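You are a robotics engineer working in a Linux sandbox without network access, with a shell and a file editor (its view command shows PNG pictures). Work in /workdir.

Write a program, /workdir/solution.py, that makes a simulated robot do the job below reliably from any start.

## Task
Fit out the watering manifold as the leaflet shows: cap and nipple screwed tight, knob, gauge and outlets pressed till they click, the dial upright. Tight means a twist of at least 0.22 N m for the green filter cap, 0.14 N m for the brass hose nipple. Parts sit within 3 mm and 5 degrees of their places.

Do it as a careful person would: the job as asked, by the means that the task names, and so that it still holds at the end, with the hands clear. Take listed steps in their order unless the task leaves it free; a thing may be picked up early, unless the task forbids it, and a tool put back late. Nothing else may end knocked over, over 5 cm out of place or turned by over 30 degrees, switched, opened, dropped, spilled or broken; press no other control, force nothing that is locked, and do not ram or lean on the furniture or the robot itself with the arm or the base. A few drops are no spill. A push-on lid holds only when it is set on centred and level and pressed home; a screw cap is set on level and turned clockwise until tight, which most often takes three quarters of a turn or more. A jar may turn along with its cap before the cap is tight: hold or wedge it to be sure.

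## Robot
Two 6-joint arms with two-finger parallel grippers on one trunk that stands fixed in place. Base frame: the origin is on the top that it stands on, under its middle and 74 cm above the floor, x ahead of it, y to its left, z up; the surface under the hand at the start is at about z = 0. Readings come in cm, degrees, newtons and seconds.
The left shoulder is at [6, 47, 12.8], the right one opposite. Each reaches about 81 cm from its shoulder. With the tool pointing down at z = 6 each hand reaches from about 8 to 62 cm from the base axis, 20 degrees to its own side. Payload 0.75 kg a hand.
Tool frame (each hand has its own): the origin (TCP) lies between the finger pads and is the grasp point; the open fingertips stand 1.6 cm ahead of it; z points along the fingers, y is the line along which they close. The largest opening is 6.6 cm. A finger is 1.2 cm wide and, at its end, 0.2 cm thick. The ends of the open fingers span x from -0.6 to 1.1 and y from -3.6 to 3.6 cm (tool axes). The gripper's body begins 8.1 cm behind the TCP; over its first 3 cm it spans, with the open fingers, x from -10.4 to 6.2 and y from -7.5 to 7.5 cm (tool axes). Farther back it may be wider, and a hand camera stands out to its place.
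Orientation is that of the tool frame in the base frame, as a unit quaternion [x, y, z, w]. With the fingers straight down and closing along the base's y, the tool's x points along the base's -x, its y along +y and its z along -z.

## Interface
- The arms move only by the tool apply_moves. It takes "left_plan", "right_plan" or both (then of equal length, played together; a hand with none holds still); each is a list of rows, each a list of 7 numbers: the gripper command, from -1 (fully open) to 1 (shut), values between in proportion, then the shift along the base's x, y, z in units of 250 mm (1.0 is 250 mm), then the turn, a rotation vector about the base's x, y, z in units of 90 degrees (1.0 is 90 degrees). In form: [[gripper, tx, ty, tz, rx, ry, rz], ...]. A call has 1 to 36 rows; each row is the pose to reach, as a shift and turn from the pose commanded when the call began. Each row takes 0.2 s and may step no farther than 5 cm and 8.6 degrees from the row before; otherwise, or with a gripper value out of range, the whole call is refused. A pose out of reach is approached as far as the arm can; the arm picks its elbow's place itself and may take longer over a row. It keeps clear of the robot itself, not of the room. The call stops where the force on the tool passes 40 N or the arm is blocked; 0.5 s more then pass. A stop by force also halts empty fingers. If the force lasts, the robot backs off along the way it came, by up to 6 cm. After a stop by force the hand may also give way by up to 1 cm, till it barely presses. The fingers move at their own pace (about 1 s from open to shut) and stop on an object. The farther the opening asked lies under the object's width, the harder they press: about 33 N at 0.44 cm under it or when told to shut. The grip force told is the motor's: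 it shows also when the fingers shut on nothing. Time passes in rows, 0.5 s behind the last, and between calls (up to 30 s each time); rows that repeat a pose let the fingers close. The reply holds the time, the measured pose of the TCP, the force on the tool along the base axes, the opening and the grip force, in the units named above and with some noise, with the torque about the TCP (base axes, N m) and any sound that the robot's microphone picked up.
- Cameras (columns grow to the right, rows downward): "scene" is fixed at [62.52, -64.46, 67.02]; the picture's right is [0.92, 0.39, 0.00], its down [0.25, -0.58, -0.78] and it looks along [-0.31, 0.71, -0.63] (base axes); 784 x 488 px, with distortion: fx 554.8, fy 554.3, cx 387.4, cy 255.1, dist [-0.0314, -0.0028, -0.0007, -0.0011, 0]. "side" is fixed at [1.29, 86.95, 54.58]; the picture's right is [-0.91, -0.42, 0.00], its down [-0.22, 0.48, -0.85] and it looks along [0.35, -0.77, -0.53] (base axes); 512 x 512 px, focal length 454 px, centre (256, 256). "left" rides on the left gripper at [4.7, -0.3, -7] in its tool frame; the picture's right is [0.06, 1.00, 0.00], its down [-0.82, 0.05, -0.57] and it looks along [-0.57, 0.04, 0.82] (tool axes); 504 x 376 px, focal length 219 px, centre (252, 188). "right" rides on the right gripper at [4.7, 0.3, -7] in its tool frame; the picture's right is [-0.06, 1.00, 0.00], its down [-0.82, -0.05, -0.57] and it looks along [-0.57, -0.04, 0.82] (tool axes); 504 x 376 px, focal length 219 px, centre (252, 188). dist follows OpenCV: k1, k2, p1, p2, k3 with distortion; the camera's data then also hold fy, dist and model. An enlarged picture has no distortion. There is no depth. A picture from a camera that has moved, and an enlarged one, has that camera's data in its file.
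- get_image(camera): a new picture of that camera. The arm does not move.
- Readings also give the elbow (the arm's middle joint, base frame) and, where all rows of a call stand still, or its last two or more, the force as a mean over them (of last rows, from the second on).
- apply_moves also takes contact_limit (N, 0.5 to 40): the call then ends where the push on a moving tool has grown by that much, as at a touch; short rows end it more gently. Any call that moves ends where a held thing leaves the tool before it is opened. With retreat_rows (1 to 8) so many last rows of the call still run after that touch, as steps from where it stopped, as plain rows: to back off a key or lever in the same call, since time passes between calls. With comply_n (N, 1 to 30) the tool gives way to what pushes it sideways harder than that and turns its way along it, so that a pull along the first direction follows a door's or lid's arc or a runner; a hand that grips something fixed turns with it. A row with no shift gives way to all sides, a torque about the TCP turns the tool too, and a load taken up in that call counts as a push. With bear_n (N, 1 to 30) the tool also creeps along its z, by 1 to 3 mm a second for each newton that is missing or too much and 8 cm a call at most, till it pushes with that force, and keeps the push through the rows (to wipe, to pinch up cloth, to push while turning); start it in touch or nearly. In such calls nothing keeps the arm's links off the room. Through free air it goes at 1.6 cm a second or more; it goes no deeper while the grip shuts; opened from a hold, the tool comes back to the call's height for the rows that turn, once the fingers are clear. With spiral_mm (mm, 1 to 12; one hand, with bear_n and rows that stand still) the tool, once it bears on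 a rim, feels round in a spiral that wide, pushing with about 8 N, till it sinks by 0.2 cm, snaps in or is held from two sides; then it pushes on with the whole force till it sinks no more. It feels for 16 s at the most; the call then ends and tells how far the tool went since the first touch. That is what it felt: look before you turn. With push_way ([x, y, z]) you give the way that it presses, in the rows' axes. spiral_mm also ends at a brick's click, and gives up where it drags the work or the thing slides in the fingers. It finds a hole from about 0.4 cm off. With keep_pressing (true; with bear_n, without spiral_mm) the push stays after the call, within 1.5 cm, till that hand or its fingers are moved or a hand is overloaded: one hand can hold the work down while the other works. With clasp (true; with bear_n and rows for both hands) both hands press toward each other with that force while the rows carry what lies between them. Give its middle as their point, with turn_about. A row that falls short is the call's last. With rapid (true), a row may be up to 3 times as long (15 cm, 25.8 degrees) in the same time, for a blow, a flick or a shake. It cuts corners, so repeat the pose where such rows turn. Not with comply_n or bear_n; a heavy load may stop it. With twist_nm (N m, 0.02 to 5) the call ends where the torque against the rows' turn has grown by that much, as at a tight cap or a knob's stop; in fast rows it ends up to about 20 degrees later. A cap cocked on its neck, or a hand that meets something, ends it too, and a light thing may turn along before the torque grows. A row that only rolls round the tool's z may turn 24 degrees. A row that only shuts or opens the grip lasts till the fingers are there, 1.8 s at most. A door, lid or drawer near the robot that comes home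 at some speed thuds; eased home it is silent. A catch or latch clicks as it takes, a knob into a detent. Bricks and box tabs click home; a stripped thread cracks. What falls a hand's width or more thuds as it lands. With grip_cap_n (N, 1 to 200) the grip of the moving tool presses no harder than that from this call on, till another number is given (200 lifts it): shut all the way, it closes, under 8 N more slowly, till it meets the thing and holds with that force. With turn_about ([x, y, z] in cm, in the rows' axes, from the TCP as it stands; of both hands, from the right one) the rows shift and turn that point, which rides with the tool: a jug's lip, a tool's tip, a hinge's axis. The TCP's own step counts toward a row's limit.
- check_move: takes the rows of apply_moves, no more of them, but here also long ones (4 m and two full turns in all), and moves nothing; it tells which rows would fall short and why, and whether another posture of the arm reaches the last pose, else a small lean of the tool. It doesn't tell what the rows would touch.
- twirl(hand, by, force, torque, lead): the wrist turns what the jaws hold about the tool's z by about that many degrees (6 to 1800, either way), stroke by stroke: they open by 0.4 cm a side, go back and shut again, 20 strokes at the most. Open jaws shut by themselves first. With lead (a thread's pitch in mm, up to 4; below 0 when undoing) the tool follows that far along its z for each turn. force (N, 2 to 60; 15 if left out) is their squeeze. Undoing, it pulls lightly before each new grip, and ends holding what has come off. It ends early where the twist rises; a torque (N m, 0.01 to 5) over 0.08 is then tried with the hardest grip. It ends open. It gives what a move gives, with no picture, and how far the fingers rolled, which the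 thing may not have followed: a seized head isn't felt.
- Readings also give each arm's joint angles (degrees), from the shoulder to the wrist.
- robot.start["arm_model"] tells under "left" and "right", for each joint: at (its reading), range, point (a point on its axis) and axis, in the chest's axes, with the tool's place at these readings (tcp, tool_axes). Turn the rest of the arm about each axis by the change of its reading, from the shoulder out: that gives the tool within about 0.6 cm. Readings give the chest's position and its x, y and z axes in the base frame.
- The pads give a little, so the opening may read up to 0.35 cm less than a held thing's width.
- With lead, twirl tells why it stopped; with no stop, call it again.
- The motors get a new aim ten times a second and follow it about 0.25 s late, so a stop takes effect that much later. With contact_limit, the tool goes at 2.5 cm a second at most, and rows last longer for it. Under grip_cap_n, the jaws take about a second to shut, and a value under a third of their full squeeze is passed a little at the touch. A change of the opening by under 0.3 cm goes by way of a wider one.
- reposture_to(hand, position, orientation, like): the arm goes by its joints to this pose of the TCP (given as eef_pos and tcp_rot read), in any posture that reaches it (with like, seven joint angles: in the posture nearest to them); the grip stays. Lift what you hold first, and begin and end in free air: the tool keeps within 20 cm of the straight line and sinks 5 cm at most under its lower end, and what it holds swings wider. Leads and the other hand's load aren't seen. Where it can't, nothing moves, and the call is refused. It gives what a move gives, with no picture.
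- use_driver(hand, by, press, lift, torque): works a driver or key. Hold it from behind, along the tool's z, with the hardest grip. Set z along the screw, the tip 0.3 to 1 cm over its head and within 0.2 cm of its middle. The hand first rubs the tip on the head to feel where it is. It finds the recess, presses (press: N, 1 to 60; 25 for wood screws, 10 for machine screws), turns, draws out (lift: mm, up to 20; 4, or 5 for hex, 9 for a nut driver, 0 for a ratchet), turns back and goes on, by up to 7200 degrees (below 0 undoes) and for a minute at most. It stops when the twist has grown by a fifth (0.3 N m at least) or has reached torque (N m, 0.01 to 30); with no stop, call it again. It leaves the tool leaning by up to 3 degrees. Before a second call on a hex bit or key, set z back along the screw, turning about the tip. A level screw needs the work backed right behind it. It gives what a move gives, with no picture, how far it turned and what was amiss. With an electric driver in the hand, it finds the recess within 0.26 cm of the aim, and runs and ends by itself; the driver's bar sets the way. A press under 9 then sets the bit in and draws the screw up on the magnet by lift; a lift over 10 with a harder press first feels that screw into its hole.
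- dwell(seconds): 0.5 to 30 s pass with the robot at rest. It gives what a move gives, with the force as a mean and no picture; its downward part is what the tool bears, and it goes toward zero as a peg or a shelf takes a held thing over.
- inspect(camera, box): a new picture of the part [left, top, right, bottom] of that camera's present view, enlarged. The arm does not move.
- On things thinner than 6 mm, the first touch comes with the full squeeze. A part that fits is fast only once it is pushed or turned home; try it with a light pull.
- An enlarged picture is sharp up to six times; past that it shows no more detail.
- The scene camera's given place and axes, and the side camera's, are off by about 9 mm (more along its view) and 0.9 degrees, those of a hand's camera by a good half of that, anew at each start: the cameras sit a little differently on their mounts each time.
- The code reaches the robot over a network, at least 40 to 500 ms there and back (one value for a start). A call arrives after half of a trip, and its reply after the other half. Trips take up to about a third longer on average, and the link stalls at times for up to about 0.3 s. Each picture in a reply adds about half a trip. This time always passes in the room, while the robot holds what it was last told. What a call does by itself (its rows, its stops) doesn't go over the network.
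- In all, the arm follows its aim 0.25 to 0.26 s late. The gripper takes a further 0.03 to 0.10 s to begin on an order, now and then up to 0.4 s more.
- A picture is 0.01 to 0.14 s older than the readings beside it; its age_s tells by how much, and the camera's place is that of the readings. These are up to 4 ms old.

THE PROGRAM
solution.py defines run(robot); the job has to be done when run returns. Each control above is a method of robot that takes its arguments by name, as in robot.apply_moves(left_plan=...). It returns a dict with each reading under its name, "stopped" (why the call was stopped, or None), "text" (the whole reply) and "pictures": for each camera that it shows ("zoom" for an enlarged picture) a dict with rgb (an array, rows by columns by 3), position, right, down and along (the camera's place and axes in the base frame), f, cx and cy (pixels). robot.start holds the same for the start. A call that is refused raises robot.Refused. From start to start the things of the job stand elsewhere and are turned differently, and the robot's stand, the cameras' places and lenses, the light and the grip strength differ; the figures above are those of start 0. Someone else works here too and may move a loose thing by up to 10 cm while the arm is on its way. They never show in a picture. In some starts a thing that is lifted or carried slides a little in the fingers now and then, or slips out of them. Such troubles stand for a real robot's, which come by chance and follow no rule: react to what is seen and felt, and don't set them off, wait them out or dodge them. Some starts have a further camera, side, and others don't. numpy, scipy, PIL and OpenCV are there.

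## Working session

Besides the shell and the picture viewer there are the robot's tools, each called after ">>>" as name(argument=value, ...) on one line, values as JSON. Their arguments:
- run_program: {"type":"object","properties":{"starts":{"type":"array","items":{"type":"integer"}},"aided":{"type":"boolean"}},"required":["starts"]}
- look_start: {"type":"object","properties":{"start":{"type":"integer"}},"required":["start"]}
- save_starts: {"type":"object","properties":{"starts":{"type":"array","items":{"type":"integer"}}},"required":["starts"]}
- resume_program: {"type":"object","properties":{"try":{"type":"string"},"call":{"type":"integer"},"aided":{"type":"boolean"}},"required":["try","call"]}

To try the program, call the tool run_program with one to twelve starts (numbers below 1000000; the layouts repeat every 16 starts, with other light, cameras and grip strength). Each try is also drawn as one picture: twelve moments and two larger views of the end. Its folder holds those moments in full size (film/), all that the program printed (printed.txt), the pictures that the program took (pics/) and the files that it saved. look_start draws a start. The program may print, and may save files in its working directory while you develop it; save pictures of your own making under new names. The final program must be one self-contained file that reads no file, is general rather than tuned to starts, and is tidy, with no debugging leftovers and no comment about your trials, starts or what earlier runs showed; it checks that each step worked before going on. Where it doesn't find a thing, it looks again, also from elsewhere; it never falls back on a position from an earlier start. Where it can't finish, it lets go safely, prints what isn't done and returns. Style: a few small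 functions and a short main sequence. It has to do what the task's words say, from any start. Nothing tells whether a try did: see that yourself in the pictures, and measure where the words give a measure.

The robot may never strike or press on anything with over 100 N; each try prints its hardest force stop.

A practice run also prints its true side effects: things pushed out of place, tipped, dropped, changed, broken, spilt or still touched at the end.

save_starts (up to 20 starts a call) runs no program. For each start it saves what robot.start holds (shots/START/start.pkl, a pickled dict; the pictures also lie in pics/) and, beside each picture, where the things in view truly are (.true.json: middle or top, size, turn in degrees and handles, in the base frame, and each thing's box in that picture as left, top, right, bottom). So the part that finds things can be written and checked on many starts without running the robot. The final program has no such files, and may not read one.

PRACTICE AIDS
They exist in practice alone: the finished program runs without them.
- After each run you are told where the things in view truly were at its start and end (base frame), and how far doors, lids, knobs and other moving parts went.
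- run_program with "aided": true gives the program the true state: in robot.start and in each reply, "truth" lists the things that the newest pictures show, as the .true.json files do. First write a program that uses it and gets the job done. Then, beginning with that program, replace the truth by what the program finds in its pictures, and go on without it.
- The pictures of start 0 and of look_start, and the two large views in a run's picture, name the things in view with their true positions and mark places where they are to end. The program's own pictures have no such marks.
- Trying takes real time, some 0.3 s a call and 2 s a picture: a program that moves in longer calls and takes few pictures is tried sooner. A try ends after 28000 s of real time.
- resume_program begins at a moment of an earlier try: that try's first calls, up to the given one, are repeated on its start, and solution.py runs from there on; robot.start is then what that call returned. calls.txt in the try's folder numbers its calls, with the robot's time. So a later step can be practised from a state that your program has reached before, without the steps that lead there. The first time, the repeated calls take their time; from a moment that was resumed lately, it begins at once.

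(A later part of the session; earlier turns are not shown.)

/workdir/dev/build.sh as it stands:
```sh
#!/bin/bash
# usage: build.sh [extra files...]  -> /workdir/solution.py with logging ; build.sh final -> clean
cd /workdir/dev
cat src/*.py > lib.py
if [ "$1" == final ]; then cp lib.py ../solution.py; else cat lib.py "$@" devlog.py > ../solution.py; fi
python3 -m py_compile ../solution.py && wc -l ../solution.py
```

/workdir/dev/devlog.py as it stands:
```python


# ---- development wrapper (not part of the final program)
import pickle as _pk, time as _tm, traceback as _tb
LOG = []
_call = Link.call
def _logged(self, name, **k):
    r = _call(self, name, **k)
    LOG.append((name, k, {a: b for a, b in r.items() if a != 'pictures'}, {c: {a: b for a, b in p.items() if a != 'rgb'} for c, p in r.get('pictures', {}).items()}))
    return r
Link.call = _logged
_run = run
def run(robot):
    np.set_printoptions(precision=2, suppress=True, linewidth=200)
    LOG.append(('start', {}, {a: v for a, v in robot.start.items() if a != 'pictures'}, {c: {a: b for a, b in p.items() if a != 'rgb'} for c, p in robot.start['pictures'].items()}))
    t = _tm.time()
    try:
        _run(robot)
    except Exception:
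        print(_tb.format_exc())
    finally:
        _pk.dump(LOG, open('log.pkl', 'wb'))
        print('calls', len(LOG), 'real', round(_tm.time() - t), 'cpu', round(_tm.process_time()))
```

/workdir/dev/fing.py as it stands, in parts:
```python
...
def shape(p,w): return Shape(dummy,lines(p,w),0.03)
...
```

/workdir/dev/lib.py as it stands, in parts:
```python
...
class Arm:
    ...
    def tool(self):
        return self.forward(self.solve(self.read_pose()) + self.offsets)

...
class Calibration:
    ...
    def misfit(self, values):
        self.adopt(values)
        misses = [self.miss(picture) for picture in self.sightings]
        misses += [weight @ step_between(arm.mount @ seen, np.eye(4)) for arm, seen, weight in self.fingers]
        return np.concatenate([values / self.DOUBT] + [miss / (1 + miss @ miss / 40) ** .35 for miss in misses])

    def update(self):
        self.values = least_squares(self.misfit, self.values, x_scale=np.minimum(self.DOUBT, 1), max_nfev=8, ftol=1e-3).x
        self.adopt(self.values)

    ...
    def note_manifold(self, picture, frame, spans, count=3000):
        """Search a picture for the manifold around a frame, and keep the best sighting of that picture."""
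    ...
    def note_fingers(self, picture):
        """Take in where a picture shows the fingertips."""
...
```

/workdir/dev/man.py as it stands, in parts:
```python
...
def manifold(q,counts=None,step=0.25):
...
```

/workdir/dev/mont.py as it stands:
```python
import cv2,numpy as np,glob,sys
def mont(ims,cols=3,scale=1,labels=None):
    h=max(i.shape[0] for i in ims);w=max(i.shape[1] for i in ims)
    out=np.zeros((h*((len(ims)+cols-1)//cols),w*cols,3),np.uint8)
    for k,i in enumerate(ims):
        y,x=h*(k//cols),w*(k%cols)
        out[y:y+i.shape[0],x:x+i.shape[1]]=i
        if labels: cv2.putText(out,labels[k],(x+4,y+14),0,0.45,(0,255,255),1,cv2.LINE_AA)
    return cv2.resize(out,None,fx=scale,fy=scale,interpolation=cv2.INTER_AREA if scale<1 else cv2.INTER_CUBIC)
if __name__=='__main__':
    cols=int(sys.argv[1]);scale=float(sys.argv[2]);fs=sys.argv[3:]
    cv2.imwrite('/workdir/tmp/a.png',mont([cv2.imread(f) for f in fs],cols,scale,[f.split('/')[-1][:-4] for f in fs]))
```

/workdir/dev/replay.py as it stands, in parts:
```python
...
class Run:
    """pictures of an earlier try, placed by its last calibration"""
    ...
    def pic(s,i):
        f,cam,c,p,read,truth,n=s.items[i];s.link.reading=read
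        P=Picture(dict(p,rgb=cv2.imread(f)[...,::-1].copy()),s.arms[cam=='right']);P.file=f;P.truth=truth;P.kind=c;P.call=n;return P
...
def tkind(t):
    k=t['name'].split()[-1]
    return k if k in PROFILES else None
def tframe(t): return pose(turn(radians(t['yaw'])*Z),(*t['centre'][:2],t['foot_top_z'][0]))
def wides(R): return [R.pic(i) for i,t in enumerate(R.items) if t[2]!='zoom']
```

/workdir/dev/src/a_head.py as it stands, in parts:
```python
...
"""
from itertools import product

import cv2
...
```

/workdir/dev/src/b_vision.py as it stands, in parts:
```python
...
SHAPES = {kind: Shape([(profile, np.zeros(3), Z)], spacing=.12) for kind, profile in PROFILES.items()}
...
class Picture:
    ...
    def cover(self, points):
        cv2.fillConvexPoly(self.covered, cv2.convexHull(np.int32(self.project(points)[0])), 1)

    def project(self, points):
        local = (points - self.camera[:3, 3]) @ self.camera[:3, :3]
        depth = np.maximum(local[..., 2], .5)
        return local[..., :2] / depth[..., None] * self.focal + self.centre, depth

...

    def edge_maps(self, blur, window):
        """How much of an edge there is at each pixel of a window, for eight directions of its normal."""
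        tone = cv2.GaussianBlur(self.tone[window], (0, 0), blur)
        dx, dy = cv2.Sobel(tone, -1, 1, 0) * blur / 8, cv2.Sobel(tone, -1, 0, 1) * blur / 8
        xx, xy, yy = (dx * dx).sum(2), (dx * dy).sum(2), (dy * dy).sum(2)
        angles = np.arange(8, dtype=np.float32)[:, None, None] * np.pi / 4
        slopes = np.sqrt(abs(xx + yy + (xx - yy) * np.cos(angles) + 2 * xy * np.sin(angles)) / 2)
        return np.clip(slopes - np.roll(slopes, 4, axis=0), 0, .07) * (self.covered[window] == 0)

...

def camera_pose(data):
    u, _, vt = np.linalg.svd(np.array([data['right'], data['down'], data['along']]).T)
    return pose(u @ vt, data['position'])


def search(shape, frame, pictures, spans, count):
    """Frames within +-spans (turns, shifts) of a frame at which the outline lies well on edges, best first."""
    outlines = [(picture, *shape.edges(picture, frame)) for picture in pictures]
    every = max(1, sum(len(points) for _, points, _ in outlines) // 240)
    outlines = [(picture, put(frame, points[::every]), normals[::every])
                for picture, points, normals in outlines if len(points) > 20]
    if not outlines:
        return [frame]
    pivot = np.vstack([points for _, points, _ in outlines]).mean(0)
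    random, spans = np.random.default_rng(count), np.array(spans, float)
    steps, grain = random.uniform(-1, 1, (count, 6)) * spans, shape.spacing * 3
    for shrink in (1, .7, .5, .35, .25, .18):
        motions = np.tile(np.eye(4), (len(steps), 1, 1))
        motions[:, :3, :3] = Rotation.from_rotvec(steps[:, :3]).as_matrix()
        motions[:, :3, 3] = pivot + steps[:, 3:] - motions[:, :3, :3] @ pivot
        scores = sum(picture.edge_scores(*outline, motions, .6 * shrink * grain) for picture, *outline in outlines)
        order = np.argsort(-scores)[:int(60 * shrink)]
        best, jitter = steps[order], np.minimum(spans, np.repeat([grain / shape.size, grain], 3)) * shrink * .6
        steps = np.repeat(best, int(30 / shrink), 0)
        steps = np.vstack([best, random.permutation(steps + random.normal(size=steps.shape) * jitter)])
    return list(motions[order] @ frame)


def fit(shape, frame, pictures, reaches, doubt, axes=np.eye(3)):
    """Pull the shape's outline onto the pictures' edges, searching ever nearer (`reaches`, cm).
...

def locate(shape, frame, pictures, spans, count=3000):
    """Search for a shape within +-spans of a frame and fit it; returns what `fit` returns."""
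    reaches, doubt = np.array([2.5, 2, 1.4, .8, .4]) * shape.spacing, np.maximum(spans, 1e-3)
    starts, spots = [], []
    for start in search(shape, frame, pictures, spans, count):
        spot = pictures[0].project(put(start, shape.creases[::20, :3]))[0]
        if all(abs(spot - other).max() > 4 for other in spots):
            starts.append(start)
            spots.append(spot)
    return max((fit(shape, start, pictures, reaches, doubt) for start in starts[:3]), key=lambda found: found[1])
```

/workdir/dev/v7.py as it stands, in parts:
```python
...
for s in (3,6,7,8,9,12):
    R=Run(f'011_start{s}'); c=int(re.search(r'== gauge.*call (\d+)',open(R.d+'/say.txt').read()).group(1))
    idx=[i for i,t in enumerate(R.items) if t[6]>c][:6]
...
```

```bash
cd /workdir/dev; python3 - <<'E'
s=open('src/b_vision.py').read()
a=s.index('    def edge_maps'); b=s.index('def camera_pose')
s=s[:a]+'''    @lru_cache(14)
    def edge_maps(self, blur):
        """How much of an edge there is at each pixel, for eight directions of its normal."""
        tone = cv2.GaussianBlur(self.tone, (0, 0), blur)
        dx, dy = cv2.Sobel(tone, -1, 1, 0) * blur / 8, cv2.Sobel(tone, -1, 0, 1) * blur / 8
        xx, xy, yy = (dx * dx).sum(2), (dx * dy).sum(2), (dy * dy).sum(2)
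        angles = np.arange(8, dtype=np.float32)[:, None, None] * np.pi / 4
        slopes = np.sqrt(abs(xx + yy + (xx - yy) * np.cos(angles) + 2 * xy * np.sin(angles)) / 2)
        return np.clip(slopes - np.roll(slopes, 4, axis=0), 0, .07) * (self.covered == 0)

    def edge_scores(self, points, normals, motions, grain):
        """How well an outline lies on edges after each of some motions, give or take `grain` cm."""
        blur = max(1, grain * self.focal / np.median(self.project(points)[1]))
        maps = self.edge_maps(1.4 ** round(np.log(blur) / np.log(1.4)))
        views = np.float32(np.diag([self.focal, self.focal, 1]) @ inv(self.camera)[:3] @ motions)
        bins, scores = np.round(np.arctan2(normals[:, 1], normals[:, 0]) / np.pi * 8).astype(int) % 8, []
        for some in np.array_split(views, len(views) // 500 + 1):
            x, y, depth = np.moveaxis(some @ np.float32(np.c_[points, np.ones(len(points))].T), 1, 0)
            column, row = (np.clip(v / depth + np.float32(c + .5), 0, last - 1).astype(np.int32)
                           for v, c, last in zip((x, y), self.centre, maps.shape[:0:-1]))
            scores.append(maps[bins, row, column].sum(1))
        return np.concatenate(scores)


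'''+s[b:]
s=s.replace("""        cv2.fillConvexPoly(self.covered, cv2.convexHull(np.int32(self.project(points)[0])), 1)
""","""        cv2.fillConvexPoly(self.covered, cv2.convexHull(np.int32(self.project(points)[0])), 1)
        self.edge_maps.cache_clear()
""")
s=s.replace("def search(shape, frame, pictures, spans, count):","def search(shape, frame, pictures, spans, count, axes):")
s=s.replace("Frames within +-spans (turns, shifts) of a frame at which","Frames within +-spans (about and along `axes`) of a frame at which")
s=s.replace("Rotation.from_rotvec(steps[:, :3]).as_matrix()\n        motions[:, :3, 3] = pivot + steps[:, 3:] -","Rotation.from_rotvec(steps[:, :3] @ axes.T).as_matrix()\n        motions[:, :3, 3] = pivot + steps[:, 3:] @ axes.T -")
s=s.replace("np.vstack([best, random.permutation(steps + random.normal(size=steps.shape) * jitter)])","np.vstack([best, np.clip(steps + random.normal(size=steps.shape) * jitter, -1.5 * spans, 1.5 * spans)])")
s=s.replace("def locate(shape, frame, pictures, spans, count=3000):","def locate(shape, frame, pictures, spans, count=3000, axes=np.eye(3)):")
s=s.replace("search(shape, frame, pictures, spans, count):\n        spot","search(shape, frame, pictures, spans, count, axes):\n        spot")
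s=s.replace("return max((fit(shape, start, pictures, reaches, doubt) for start in starts[:3]), key=lambda found: found[1])","return max((fit(shape, start, pictures, reaches, doubt, axes) for start in starts[:3]), key=itemgetter(1))")
open('src/b_vision.py','w').write(s)
s=open('src/a_head.py').read()
s=s.replace("from itertools import product\n","from functools import lru_cache\nfrom itertools import product\nfrom operator import itemgetter\n")
open('src/a_head.py','w').write(s)
E
./build.sh final; cat > v9.py <<'E'
from replay import *
import re
for s in (3,6,7,8,9,12):
    R=Run(f'011_start{s}'); cal=R.cal; M=cal.manifold.copy()
    calls=[(m.group(1),int(m.group(2))) for m in re.finditer(r'== (\w+).*call (\d+)',open(R.d+'/say.txt').read())]
    first=calls[0][1]; pre=[i for i,t in enumerate(R.items) if t[6]<first]
    for a in R.arms:
        own=[i for i in pre if R.items[i][1]==a.name]
        for i in own[:2]: cal.note_fingers(R.pic(i)); 
    for a in R.arms:
        own=[i for i in pre if R.items[i][1]==a.name]
        for k,i in enumerate(own[2:8]): cal.note_manifold(R.pic(i),M,(.09,.09,.1,3,3,1.5),10000)
    for dz in (.3,.02):
        cal.DOUBT[-1]=dz; cal.update(); cal.update(); out=[]
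        for kind,c in calls:
            i=[i for i,t in enumerate(R.items) if t[6]>c][1]; p=R.pic(i)
            tt=[t for t in p.truth or [] if tkind(t)==kind]
            if not tt: continue
            t=min(tt,key=lambda t:norm(t['centre'][:2]-p.tool[:2,3]))
            W,sh,H=locate(SHAPES[kind],tframe(t),[p],(.003,.003,.003,1.5,1.5,.6))
            out.append('%s%+.2f'%(kind[:2],W[2,3]-t['foot_top_z'][0]))
        print(s,dz,cal.manifold[:3,3],'cost %.0f'%(cal.misfit(cal.values)**2).sum(),' '.join(out).replace('0.','.'),flush=True)
    cal.DOUBT[-1]=.3
E
python3 v9.py
```

```text
853 ../solution.py
3 0.3 [30.64 -0.8  -0.05] cost 47 ri-.12 sc-.12 ca-.06 kn+.00 ga-.25 pl-.02 pl-.03 dr+.02 dr-.04 dr-.03 mi+.00 mi-.04 mi-.07
3 0.02 [30.61 -0.79 -0.  ] cost 47 ri-.09 sc-.06 ca-.02 kn+.00 ga-.21 pl-.02 pl+.00 dr+.05 dr-.00 dr-.00 mi+.02 mi+.05 mi-.14
6 0.3 [36.93 -1.79 -0.18] cost 119 ri-.17 sc-.29 ca-.34 ni+.06 kn+.13 ga-.53 pl-.15 pl-.35 dr-.25 dr-.31 dr-.49 mi-.23 mi-.22 mi-.20
6 0.02 [36.86 -1.79 -0.01] cost 122 ri-.01 sc-.17 ca-.16 ni+.17 kn+.26 ga-.15 pl-.03 pl-.16 dr-.09 dr-.16 dr-.31 mi-.06 mi-.11 mi-.17
7 0.3 [36.44 -1.42  0.26] cost 79 ri+.10 sc+.21 ca+.09 kn+.00 ga+.46 pl+.07 pl+.07 dr+.06 dr-.06 mi+.30 mi+.23 mi+.24
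7 0.02 [36.55 -1.42  0.01] cost 85 ri-.02 sc-.09 ca-.09 kn+.00 ga+.25 pl-.15 pl-.10 dr-.19 dr-.19 mi+.13 mi+.08 mi+.07
8 0.3 [36.72 -0.62  0.1 ] cost 49 ri-.11 sc-.16 ca+.00 ni+.09 kn-.05 ga+.16 pl-.04 pl+.09 dr+.06 dr+.21 dr+.05 mi+.18 mi+.11 mi+.17
8 0.02 [36.75 -0.62  0.  ] cost 50 ri-.16 sc-.24 ca+.00 ni-.00 kn-.10 ga+.07 pl-.11 pl-.00 dr-.01 dr+.11 dr-.05 mi+.13 mi+.00 mi+.09
9 0.3 [31.49  3.97  0.03] cost 45 ri-.00 sc-.10 ca-.01 ni+.02 kn+.10 ga+.21 pl-.05 pl-.09 dr-.01 dr-.03 dr-.03 mi+.04 mi+.07 mi+.02
9 0.02 [31.51  3.97  0.  ] cost 45 ri-.01 sc-.15 ca-.03 ni-.00 kn+.08 ga+.17 pl-.07 pl-.10 dr-.00 dr-.05 dr-.08 mi+.07 mi-.03 mi+.01
12 0.3 [31.51  4.15  0.03] cost 48 ri-.14 sc-.22 ca-.06 ni-.03 kn-.12 ga+.04 pl-.09 pl-.02 dr-.04 dr-.04 dr-.03 mi+.08 mi+.04 mi+.04
12 0.02 [31.53  4.15  0.  ] cost 48 ri-.16 sc-.24 ca-.09 ni-.01 kn-.13 ga-.00 pl-.12 pl-.04 dr-.07 dr-.08 dr-.07 mi+.07 mi-.04 mi+.03
```

```bash
cd /workdir/dev; ls -la . src; cat build.sh; wc -l src/*.py; cat src/a_head.py
```

```text
.:
total 272
drwxr-xr-x 4 agent agent  4096 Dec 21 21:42 .
drwxr-xr-x 9 agent agent  4096 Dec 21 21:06 ..
drwxr-xr-x 2 agent agent  4096 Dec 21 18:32 __pycache__
-rw-r--r-- 1 agent agent  1588 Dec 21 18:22 ba.py
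-rw-r--r-- 1 agent agent  1829 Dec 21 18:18 base0.py
-rwxr-xr-x 1 agent agent   315 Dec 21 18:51 build.sh
-rw-r--r-- 1 agent agent   934 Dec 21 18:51 devlog.py
-rw-r--r-- 1 agent agent   647 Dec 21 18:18 e1.py
-rw-r--r-- 1 agent agent  2766 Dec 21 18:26 e2.py
-rw-r--r-- 1 agent agent  1752 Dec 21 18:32 e3.py
-rw-r--r-- 1 agent agent  3114 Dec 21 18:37 fing.py
-rw-r--r-- 1 agent agent   863 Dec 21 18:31 kin0.py
-rw-r--r-- 1 agent agent 43586 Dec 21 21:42 lib.py
-rw-r--r-- 1 agent agent  1495 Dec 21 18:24 man.py
-rw-r--r-- 1 agent agent   729 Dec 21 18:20 mont.py
-rw-r--r-- 1 agent agent  3450 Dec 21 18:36 parts0.py
-rw-r--r-- 1 agent agent  2555 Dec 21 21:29 replay.py
drwxr-xr-x 2 agent agent  4096 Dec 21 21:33 src
-rw-r--r-- 1 agent agent   988 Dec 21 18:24 t1.py
-rw-r--r-- 1 agent agent   204 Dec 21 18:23 t2.py
-rw-r--r-- 1 agent agent   785 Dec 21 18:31 t3.py
-rw-r--r-- 1 agent agent  2277 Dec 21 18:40 t4.py
-rw-r--r-- 1 agent agent   473 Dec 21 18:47 t5.py
-rw-r--r-- 1 agent agent   632 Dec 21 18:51 t6.py
-rw-r--r-- 1 agent agent  1931 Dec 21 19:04 t7.py
-rw-r--r-- 1 agent agent   629 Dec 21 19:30 t8.py
-rw-r--r-- 1 agent agent   656 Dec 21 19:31 t9.py
-rw-r--r-- 1 agent agent   709 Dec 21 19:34 u1.py
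-rw-r--r-- 1 agent agent   649 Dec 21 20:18 u10.py
-rw-r--r-- 1 agent agent   284 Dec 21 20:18 u11.py
-rw-r--r-- 1 agent agent   877 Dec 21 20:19 u12.py
-rw-r--r-- 1 agent agent  1247 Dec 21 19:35 u2.py
-rw-r--r-- 1 agent agent   896 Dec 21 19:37 u3.py
-rw-r--r-- 1 agent agent   893 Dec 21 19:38 u4.py
-rw-r--r-- 1 agent agent   635 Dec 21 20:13 u5.py
-rw-r--r-- 1 agent agent  1419 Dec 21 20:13 u6.py
-rw-r--r-- 1 agent agent   487 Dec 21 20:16 u7.py
-rw-r--r-- 1 agent agent   597 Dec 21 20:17 u8.py
-rw-r--r-- 1 agent agent  3939 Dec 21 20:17 u9.py
-rw-r--r-- 1 agent agent  2160 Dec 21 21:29 v1.py
-rw-r--r-- 1 agent agent  1253 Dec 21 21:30 v2.py
-rw-r--r-- 1 agent agent   573 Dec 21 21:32 v3.py
-rw-r--r-- 1 agent agent  1077 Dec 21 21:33 v4.py
-rw-r--r-- 1 agent agent   327 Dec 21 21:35 v5.py
-rw-r--r-- 1 agent agent  1618 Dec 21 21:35 v6.py
-rw-r--r-- 1 agent agent   773 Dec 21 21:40 v7.py
-rw-r--r-- 1 agent agent   555 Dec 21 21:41 v8.py
-rw-r--r-- 1 agent agent  1260 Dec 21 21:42 v9.py
-rw-r--r-- 1 agent agent  7807 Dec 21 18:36 vis0.py
-rw-r--r-- 1 agent agent  2471 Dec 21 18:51 x1.py
-rw-r--r-- 1 agent agent  8062 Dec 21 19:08 x2.py
-rw-r--r-- 1 agent agent  2563 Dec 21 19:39 x3.py
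-rw-r--r-- 1 agent agent 11250 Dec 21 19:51 x4.py
-rw-r--r-- 1 agent agent  2968 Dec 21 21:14 x5.py

src:
total 72
drwxr-xr-x 2 agent agent  4096 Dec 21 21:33 .
drwxr-xr-x 4 agent agent  4096 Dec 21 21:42 ..
-rw-r--r-- 1 agent agent  4197 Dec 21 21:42 a_head.py
-rw-r--r-- 1 agent agent 13812 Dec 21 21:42 b_vision.py
-rw-r--r-- 1 agent agent  8607 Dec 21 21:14 c_arm.py
-rw-r--r-- 1 agent agent  3506 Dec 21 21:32 d_calib.py
-rw-r--r-- 1 agent agent  4802 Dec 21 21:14 f_room.py
-rw-r--r-- 1 agent agent  4197 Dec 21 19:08 g_plan.py
-rw-r--r-- 1 agent agent  4465 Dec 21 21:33 h_survey.py
#!/bin/bash
# usage: build.sh [extra files...]  -> /workdir/solution.py with logging ; build.sh final -> clean
cd /workdir/dev
cat src/*.py > lib.py
if [ "$1" == final ]; then cp lib.py ../solution.py; else cat lib.py "$@" devlog.py > ../solution.py; fi
python3 -m py_compile ../solution.py && wc -l ../solution.py
   99 src/a_head.py
  240 src/b_vision.py
  166 src/c_arm.py
   67 src/d_calib.py
   99 src/f_room.py
  102 src/g_plan.py
   80 src/h_survey.py
  853 total
"""Fit out the watering manifold, guided by the two hand cameras.

The manifold serves as a calibration target for both arms. Each part is then found by colour, measured by
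fitting its outline, gripped, measured again in the fingers, brought over its socket and seated.
Lengths are in cm, angles in radians, poses are 4 x 4 matrices in the base frame.
"""
from functools import lru_cache
from itertools import product
from operator import itemgetter

import cv2
import numpy as np
from numpy import radians
from numpy.linalg import inv, norm
from scipy.optimize import least_squares
from scipy.spatial.transform import Rotation

# ---------------------------------------------------------------- what the things look like

# Half sections (radius, height) of the parts, from the foot up.
PROFILES = {
    'ring': [(1.84, .08), (1.9, 0), (2.36, 0), (2.42, .08), (2.42, .38), (2.36, .48), (1.9, .48), (1.84, .38), (1.84, .08)],
    'screen': [(.98, 0), (1.22, 0), (1.22, 5.8), (.98, 5.8), (.98, 0)],
    'cap': [(0, 3.6), (1.8, 3.6), (1.8, 0), (2.32, 0), (2.32, 3.71), (2.21, 4), (0, 4)],
    'nipple': [(0, 1.6), (1.05, 1.6), (1.05, 0), (1.43, 0), (1.43, 1.72), (1.21, 1.94), (.63, 1.94), (.62, 3.53),
               (.58, 4.2), (.45, 4.2), (.45, 2.5)],
    'knob': [(0, 0), (.38, 0), (.38, 1.2), (.92, 1.2), (.92, 1.73), (1.51, 1.73), (1.51, 3.03), (1.3, 3.3), (0, 3.3)],
    'gauge': [(0, 0), (.38, 0), (.38, 1.2), (.6, 1.2), (.6, 2.18), (2, 2.18), (2, 3.77), (1.91, 3.9), (1.81, 3.9), (0, 3.9)],
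    'plug': [(0, 0), (.38, 0), (.38, 1.24), (.8, 1.24), (.8, 3), (0, 3)],
    'dripper': [(0, 0), (.38, 0), (.38, 1.18), (.95, 1.18), (.95, 2.75), (.81, 3.01), (.24, 3.06), (.24, 3.52),
                (.31, 3.52), (.2, 4.1), (0, 4.1)],
    'mister': [(0, 0), (.38, 0), (.38, 1.2), (.8, 1.2), (.8, 1.92), (.62, 2.01), (.62, 4.93), (.8, 4.97), (.8, 6.35),
               (.43, 6.47), (.43, 6.83), (.31, 7.1), (0, 7.1)],
}

# The manifold's frame: origin on the table under the plate's middle, y toward the nipple.
PLATE_X, PLATE_Y, PLATE_TOP = 5.45, 19.4, .8
PIPE_Z, SOCKET_TOP = 2.62, 5.4
NIPPLE_Y, KNOB_Y, FILTER_Y, GAUGE_Y = 17.15, 12.15, 6.36, .36
OUTLET_X, OUTLET_YS = 3.0, (-4.24, -8.44, -12.64, -16.84)
MOUTH = [(1, SOCKET_TOP), (.54, SOCKET_TOP), (.405, SOCKET_TOP - .11), (.405, SOCKET_TOP - 1.2)]
FILTER = [(2.39, PLATE_TOP), (2.39, 5.05), (1.61, 5.05), (1.61, 6.93), (1.29, 6.93), (1.29, 4), (0, 4)]
INLET = [(1.46, PLATE_TOP), (1.46, 4.6), (.85, 4.6), (.85, 5.8), (.58, 5.8), (.58, 4), (0, 4)]
VALVE = [(1.46, PLATE_TOP), (1.46, 4.59), (1, 4.59)] + MOUTH
RISER = [(.7, PIPE_Z), (1, 4.7)] + MOUTH
RISERS = [(x, y) for x in (-OUTLET_X, OUTLET_X) for y in OUTLET_YS] + [(0, GAUGE_Y)]
UPRIGHTS = [(FILTER, (0, FILTER_Y)), (INLET, (0, NIPPLE_Y)), (VALVE, (0, KNOB_Y))] + [(RISER, at) for at in RISERS]
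PIPES = [((x, -18), (x, -2.44), .97) for x in (-OUTLET_X, OUTLET_X)] + [
    ((0, -3.65), (0, NIPPLE_Y), 1.06), ((-OUTLET_X, -3.65), (OUTLET_X, -3.65), 1)]

X, Y, Z = np.eye(3)


class Trouble(Exception):
    """A step did not work out; the message says which."""


# ---------------------------------------------------------------- geometry

def unit(v):
    return v / np.maximum(norm(v, axis=-1, keepdims=True), 1e-12)


def turn(vector):
    return cv2.Rodrigues(np.array(vector, float))[0]


def turn_vector(matrix):
    return cv2.Rodrigues(np.ascontiguousarray(matrix))[0].ravel()


def pose(axes=np.eye(3), place=(0, 0, 0)):
    result = np.eye(4)
    result[:3, :3], result[:3, 3] = axes, place
    return result


def put(frame, points):
    return np.asarray(points, float) @ frame[:3, :3].T + frame[:3, 3]


def shifted(frame, shift):
    return pose(frame[:3, :3], frame[:3, 3] + shift)


def nudged(frame, step):
    """The frame turned about its origin by step[:3] and shifted by step[3:]."""
    return pose(turn(step[:3]) @ frame[:3, :3], frame[:3, 3] + step[3:])


def step_between(start, end):
    return np.r_[turn_vector(end[:3, :3] @ start[:3, :3].T), end[:3, 3] - start[:3, 3]]


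def tool_axes(yaw, lean):
    """Fingers down, then leaning by `lean` toward the heading `yaw`; a positive lean lowers the camera."""
    return turn(yaw * Z) @ turn((np.pi - lean) * Y)
```

```bash
cd /workdir/dev; cat src/b_vision.py
```

```text
# ---------------------------------------------------------------- fitting outlines to pictures

class Shape:
    """A thing made of turned solids (profile, origin, axis) and straight edges (start, end)."""

    def __init__(self, solids, lines=(), spacing=.15):
        bands, creases, flanks = [], [], []
        for profile, origin, axis in solids:
            profile = np.array(profile, float)
            u = unit(np.cross(axis, [.3, .5, .1]))
            v = np.cross(axis, u)
            runs = np.diff(profile, axis=0)
            normals = unit(runs[:, ::-1] * [1, -1])
            for i, run in enumerate(runs):
                count = int(np.ceil(norm(run) / spacing)) * (normals[i, 0] > .2)
                flanks += [(len(bands), (k + .5) / count, side) for k in range(count) for side in (1, -1)]
                bands.append([*origin, *axis, *u, *v, *profile[i], *profile[i + 1], *normals[i]])
            for i in np.nonzero(profile[:, 0])[0]:
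                (radius, height), normal = profile[i], unit(normals[max(i - 1, 0):i + 1].sum(0))
                angles = np.linspace(0, 2 * np.pi, max(12, int(2 * np.pi * radius / spacing)), endpoint=False)
                out = np.outer(np.cos(angles), u) + np.outer(np.sin(angles), v)
                creases.append(np.c_[origin + height * axis + radius * out, np.cross(axis, out),
                                     normal[0] * out + normal[1] * axis])
        for start, end in np.array(lines, float):
            points = np.linspace(start, end, int(norm(end - start) / spacing / 2) + 4)[1:-1]
            creases.append(np.c_[points, np.tile(np.r_[unit(end - start), Z], (len(points), 1))])
        self.bands = np.reshape(bands, (-1, 18))
        self.flanks = np.reshape(flanks, (-1, 3))
        self.creases = np.vstack(creases)
        self.spacing, self.size = spacing, norm(self.creases[:, :3].std(0))

    def hides(self, eye, points):
        """Whether the shape lies between the eye and each point."""
        rays, axes, start = points - eye, self.bands[:, 3:6], eye - self.bands[:, :3]
        r0, z0, r1, z1, nr, nz = self.bands[:, 12:].T
        sz, dz = (start * axes).sum(1), rays @ axes.T
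        ss, sd, dd = (start ** 2).sum(1) - sz ** 2, rays @ start.T - dz * sz, (rays ** 2).sum(1)[:, None] - dz ** 2
        k, m = nr * r0 + nz * (z0 - sz), -nz * dz
        a, b, c = nr ** 2 * dd - m * m, nr ** 2 * sd - k * m, nr ** 2 * ss - k * k
        hidden = np.zeros(len(points), bool)
        with np.errstate(all='ignore'):
            root = np.sqrt(np.where(abs(nr) < 1e-3, 0, b * b - a * c))
            for t in ((root - b) / a, (-root - b) / a):
                r, z = np.sqrt(ss + 2 * t * sd + t * t * dd) - r0, sz + t * dz - z0
                along = (r * (r1 - r0) + z * (z1 - z0)) / ((r1 - r0) ** 2 + (z1 - z0) ** 2)
                hidden |= ((t > 0) & (t < 1) & (along >= 0) & (along <= 1) & (abs(nr * r + nz * z) < 5e-3)).any(1)
        return hidden

    def outline(self, eye):
        """Rows of point, tangent and surface normal along all creases and all silhouettes seen from the eye."""
        band = self.bands[self.flanks[:, 0].astype(int)]
        origin, axis, u, v = np.split(band[:, :12], 4, axis=1)
        r0, z0, r1, z1, nr, nz = np.split(band[:, 12:], 6, axis=1)
        x, y, z = (((eye - origin) * e).sum(1, keepdims=True) for e in (u, v, axis))
        cosine = (nr * r0 + nz * (z0 - z)) / (nr * np.hypot(x, y) + 1e-9)
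        angle = np.arctan2(y, x) + self.flanks[:, 2:] * np.arccos(np.clip(cosine, -1, 1))
        out = np.cos(angle) * u + np.sin(angle) * v
        run = (z1 - z0) * axis + (r1 - r0) * out
        rows = np.c_[origin + z0 * axis + r0 * out + self.flanks[:, 1:2] * run, unit(run), nr * out + nz * axis]
        return np.vstack([self.creases, rows[abs(cosine[:, 0]) < 1]])

    def edges(self, picture, frame):
        """The outline points that the picture can show (in the shape's frame) and their normals in the picture."""
        eye = put(inv(frame), picture.camera[:3, 3])
        rows = self.outline(eye)
        rows = rows[picture.shows(put(frame, rows[:, :3]))]
        rows = rows[~self.hides(eye, rows[:, :3] + .015 * rows[:, 6:])]
        here, next_to = (picture.project(put(frame, rows[:, :3] + k * rows[:, 3:6]))[0] for k in (0, .01))
        return rows[:, :3], unit(next_to - here)[:, ::-1] * [1, -1]


def manifold_shape():
    solids = [(profile, np.r_[at, 0], Z) for profile, at in UPRIGHTS]
    for start, end, radius in PIPES:
        run = np.r_[np.subtract(end, start), 0]
        solids.append(([(0, 0), (radius, 0), (radius, norm(run)), (0, norm(run))], np.r_[start, PIPE_Z], unit(run)))
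    corners = [(x * PLATE_X, y * PLATE_Y, PLATE_TOP) for x, y in ((-1, -1), (1, -1), (1, 1), (-1, 1))]
    return Shape(solids, [(corners[i - 1], corners[i]) for i in range(4)], .25)


MANIFOLD = manifold_shape()
SHAPES = {kind: Shape([(profile, np.zeros(3), Z)], spacing=.12) for kind, profile in PROFILES.items()}


def sample(image, pixels):
    return cv2.remap(image, pixels.astype(np.float32), None, cv2.INTER_LINEAR, borderMode=cv2.BORDER_REPLICATE)


class Picture:
    """A hand camera's picture, placed by the arm's calibration."""

    def __init__(self, data, arm):
        self.rgb, self.focal, self.centre = data['rgb'], data['f'], np.array([data['cx'], data['cy']])
        self.tone = cv2.GaussianBlur(np.log(self.rgb.astype(np.float32) + 20), (0, 0), .7)
        self.arm, self.width = arm, arm.width
        self.joints = arm.solve(camera_pose(data) @ inv(arm.design_mount))
        self.place()

    def place(self):
        self.tool = self.arm.forward(self.joints + self.arm.offsets)
        self.camera = self.tool @ self.arm.mount
        self.covered = np.zeros(self.rgb.shape[:2], np.uint8)
        for finger in both_fingers(FINGER_HULL, self.width):
            self.cover(put(self.tool, finger))

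    def cover(self, points):
        cv2.fillConvexPoly(self.covered, cv2.convexHull(np.int32(self.project(points)[0])), 1)
        self.edge_maps.cache_clear()

    def project(self, points):
        local = (points - self.camera[:3, 3]) @ self.camera[:3, :3]
        depth = np.maximum(local[..., 2], .5)
        return local[..., :2] / depth[..., None] * self.focal + self.centre, depth

    def rays(self, pixels):
        flat = (np.asarray(pixels, float) - self.centre) / self.focal
        return unit(flat @ self.camera[:3, :2].T + self.camera[:3, 2])

    def shows(self, points):
        pixels, depth = self.project(points)
        last = np.array(self.covered.shape[::-1]) - 4
        column, row = np.moveaxis(np.clip(pixels, 0, last).astype(int), -1, 0)
        return (depth > 1) & (pixels > 3).all(-1) & (pixels < last).all(-1) & (self.covered[row, column] == 0)

    def nearest_edges(self, pixels, normals, reach):
        """For each pixel the offset along its normal to the likeliest edge, and that edge's strength (0 to 1)."""
        steps = np.arange(-np.ceil(reach) - 2, np.ceil(reach) + 2.1)
        line = pixels[:, None] + steps[:, None] * normals[:, None]
        tone = sum(sample(self.tone, line + k * normals[:, None, ::-1] * [1, -1]) for k in (-1.5, 0, 1.5)) / 3
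        slope = norm(tone[:, 2:] - tone[:, :-2], axis=2) / 2
        before, here, after = slope[:, :-2], slope[:, 1:-1], slope[:, 2:]
        peak = (here > before) & (here >= after) & (here > .02)
        offset = steps[2:-2] + peak * (before - after) / np.minimum(2 * (before - 2 * here + after), -1e-9)
        strength = peak * np.minimum(here / .15, 1)
        best = np.arange(len(pixels)), (strength * np.exp(-(offset / reach) ** 2)).argmax(1)
        return offset[best], strength[best]

    @lru_cache(14)
    def edge_maps(self, blur):
        """How much of an edge there is at each pixel, for eight directions of its normal."""
        tone = cv2.GaussianBlur(self.tone, (0, 0), blur)
        dx, dy = cv2.Sobel(tone, -1, 1, 0) * blur / 8, cv2.Sobel(tone, -1, 0, 1) * blur / 8
        xx, xy, yy = (dx * dx).sum(2), (dx * dy).sum(2), (dy * dy).sum(2)
        angles = np.arange(8, dtype=np.float32)[:, None, None] * np.pi / 4
        slopes = np.sqrt(abs(xx + yy + (xx - yy) * np.cos(angles) + 2 * xy * np.sin(angles)) / 2)
        return np.clip(slopes - np.roll(slopes, 4, axis=0), 0, .07) * (self.covered == 0)

    def edge_scores(self, points, normals, motions, grain):
        """How well an outline lies on edges after each of some motions, give or take `grain` cm."""
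        blur = max(1, grain * self.focal / np.median(self.project(points)[1]))
        maps = self.edge_maps(1.4 ** round(np.log(blur) / np.log(1.4)))
        views = np.float32(np.diag([self.focal, self.focal, 1]) @ inv(self.camera)[:3] @ motions)
        bins, scores = np.round(np.arctan2(normals[:, 1], normals[:, 0]) / np.pi * 8).astype(int) % 8, []
        for some in np.array_split(views, len(views) // 500 + 1):
            x, y, depth = np.moveaxis(some @ np.float32(np.c_[points, np.ones(len(points))].T), 1, 0)
            column, row = (np.clip(v / depth + np.float32(c + .5), 0, last - 1).astype(np.int32)
                           for v, c, last in zip((x, y), self.centre, maps.shape[:0:-1]))
            scores.append(maps[bins, row, column].sum(1))
        return np.concatenate(scores)


def camera_pose(data):
    u, _, vt = np.linalg.svd(np.array([data['right'], data['down'], data['along']]).T)
    return pose(u @ vt, data['position'])


def search(shape, frame, pictures, spans, count, axes):
    """Frames within +-spans (about and along `axes`) of a frame at which the outline lies well on edges, best first."""
    outlines = [(picture, *shape.edges(picture, frame)) for picture in pictures]
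    every = max(1, sum(len(points) for _, points, _ in outlines) // 240)
    outlines = [(picture, put(frame, points[::every]), normals[::every])
                for picture, points, normals in outlines if len(points) > 20]
    if not outlines:
        return [frame]
    pivot = np.vstack([points for _, points, _ in outlines]).mean(0)
    random, spans = np.random.default_rng(count), np.array(spans, float)
    steps, grain = random.uniform(-1, 1, (count, 6)) * spans, shape.spacing * 3
    for shrink in (1, .7, .5, .35, .25, .18):
        motions = np.tile(np.eye(4), (len(steps), 1, 1))
        motions[:, :3, :3] = Rotation.from_rotvec(steps[:, :3] @ axes.T).as_matrix()
        motions[:, :3, 3] = pivot + steps[:, 3:] @ axes.T - motions[:, :3, :3] @ pivot
        scores = sum(picture.edge_scores(*outline, motions, .6 * shrink * grain) for picture, *outline in outlines)
        order = np.argsort(-scores)[:int(60 * shrink)]
        best, jitter = steps[order], np.minimum(spans, np.repeat([grain / shape.size, grain], 3)) * shrink * .6
        steps = np.repeat(best, int(30 / shrink), 0)
        steps = np.vstack([best, np.clip(steps + random.normal(size=steps.shape) * jitter, -1.5 * spans, 1.5 * spans)])
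    return list(motions[order] @ frame)


def fit(shape, frame, pictures, reaches, doubt, axes=np.eye(3)):
    """Pull the shape's outline onto the pictures' edges, searching ever nearer (`reaches`, cm).

    `doubt` holds how far the given frame may be off about and along `axes`. Returns the frame, the share
    of the outline that lies on edges, and the information matrix of the fit.
    """
    root = np.kron(np.eye(2), axes) / doubt
    first, stiffness = frame, root @ root.T
    share, information = 0., np.zeros((6, 6))
    for reach in reaches:
        matches = []
        for picture in pictures:
            points, normals = shape.edges(picture, frame)
            if len(points) > 10:
                pixels, depth = picture.project(put(frame, points))
                scale = picture.focal / np.median(depth)
                near = np.clip(reach * scale, 1.5, 25)
                offset, strength = picture.nearest_edges(pixels, normals, near)
                matches.append((picture, points, normals, pixels + offset[:, None] * normals, strength, near / 3, scale))
        if not matches:
            return first, 0., information
        for _ in range(3):
            information, pull, on_edge = np.zeros((6, 6)), np.zeros(6), []
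            for picture, points, normals, goals, strength, spread, scale in matches:
                world = put(frame, points)
                pixels, depth = picture.project(world)
                miss = ((goals - pixels) * normals).sum(1)
                slope = np.c_[normals * picture.focal, -(normals * (pixels - picture.centre)).sum(1)] / depth[:, None]
                slope = slope @ picture.camera[:3, :3].T
                slope = np.c_[np.cross(world - frame[:3, 3], slope), slope]
                weight = strength / (spread + miss ** 2 / spread) ** 2 / 10
                information += slope.T @ (slope * weight[:, None])
                pull += slope.T @ (weight * miss)
                on_edge.append((abs(miss) < max(.8, .04 * scale)) & (strength > 0))
            frame = nudged(frame, np.linalg.solve(information + stiffness, pull + stiffness @ step_between(frame, first)))
            share = np.concatenate(on_edge).mean()
    return frame, share, information


def locate(shape, frame, pictures, spans, count=3000, axes=np.eye(3)):
    """Search for a shape within +-spans of a frame and fit it; returns what `fit` returns."""
    reaches, doubt = np.array([2.5, 2, 1.4, .8, .4]) * shape.spacing, np.maximum(spans, 1e-3)
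    starts, spots = [], []
    for start in search(shape, frame, pictures, spans, count, axes):
        spot = pictures[0].project(put(start, shape.creases[::20, :3]))[0]
        if all(abs(spot - other).max() > 4 for other in spots):
            starts.append(start)
            spots.append(spot)
    return max((fit(shape, start, pictures, reaches, doubt, axes) for start in starts[:3]), key=itemgetter(1))
```

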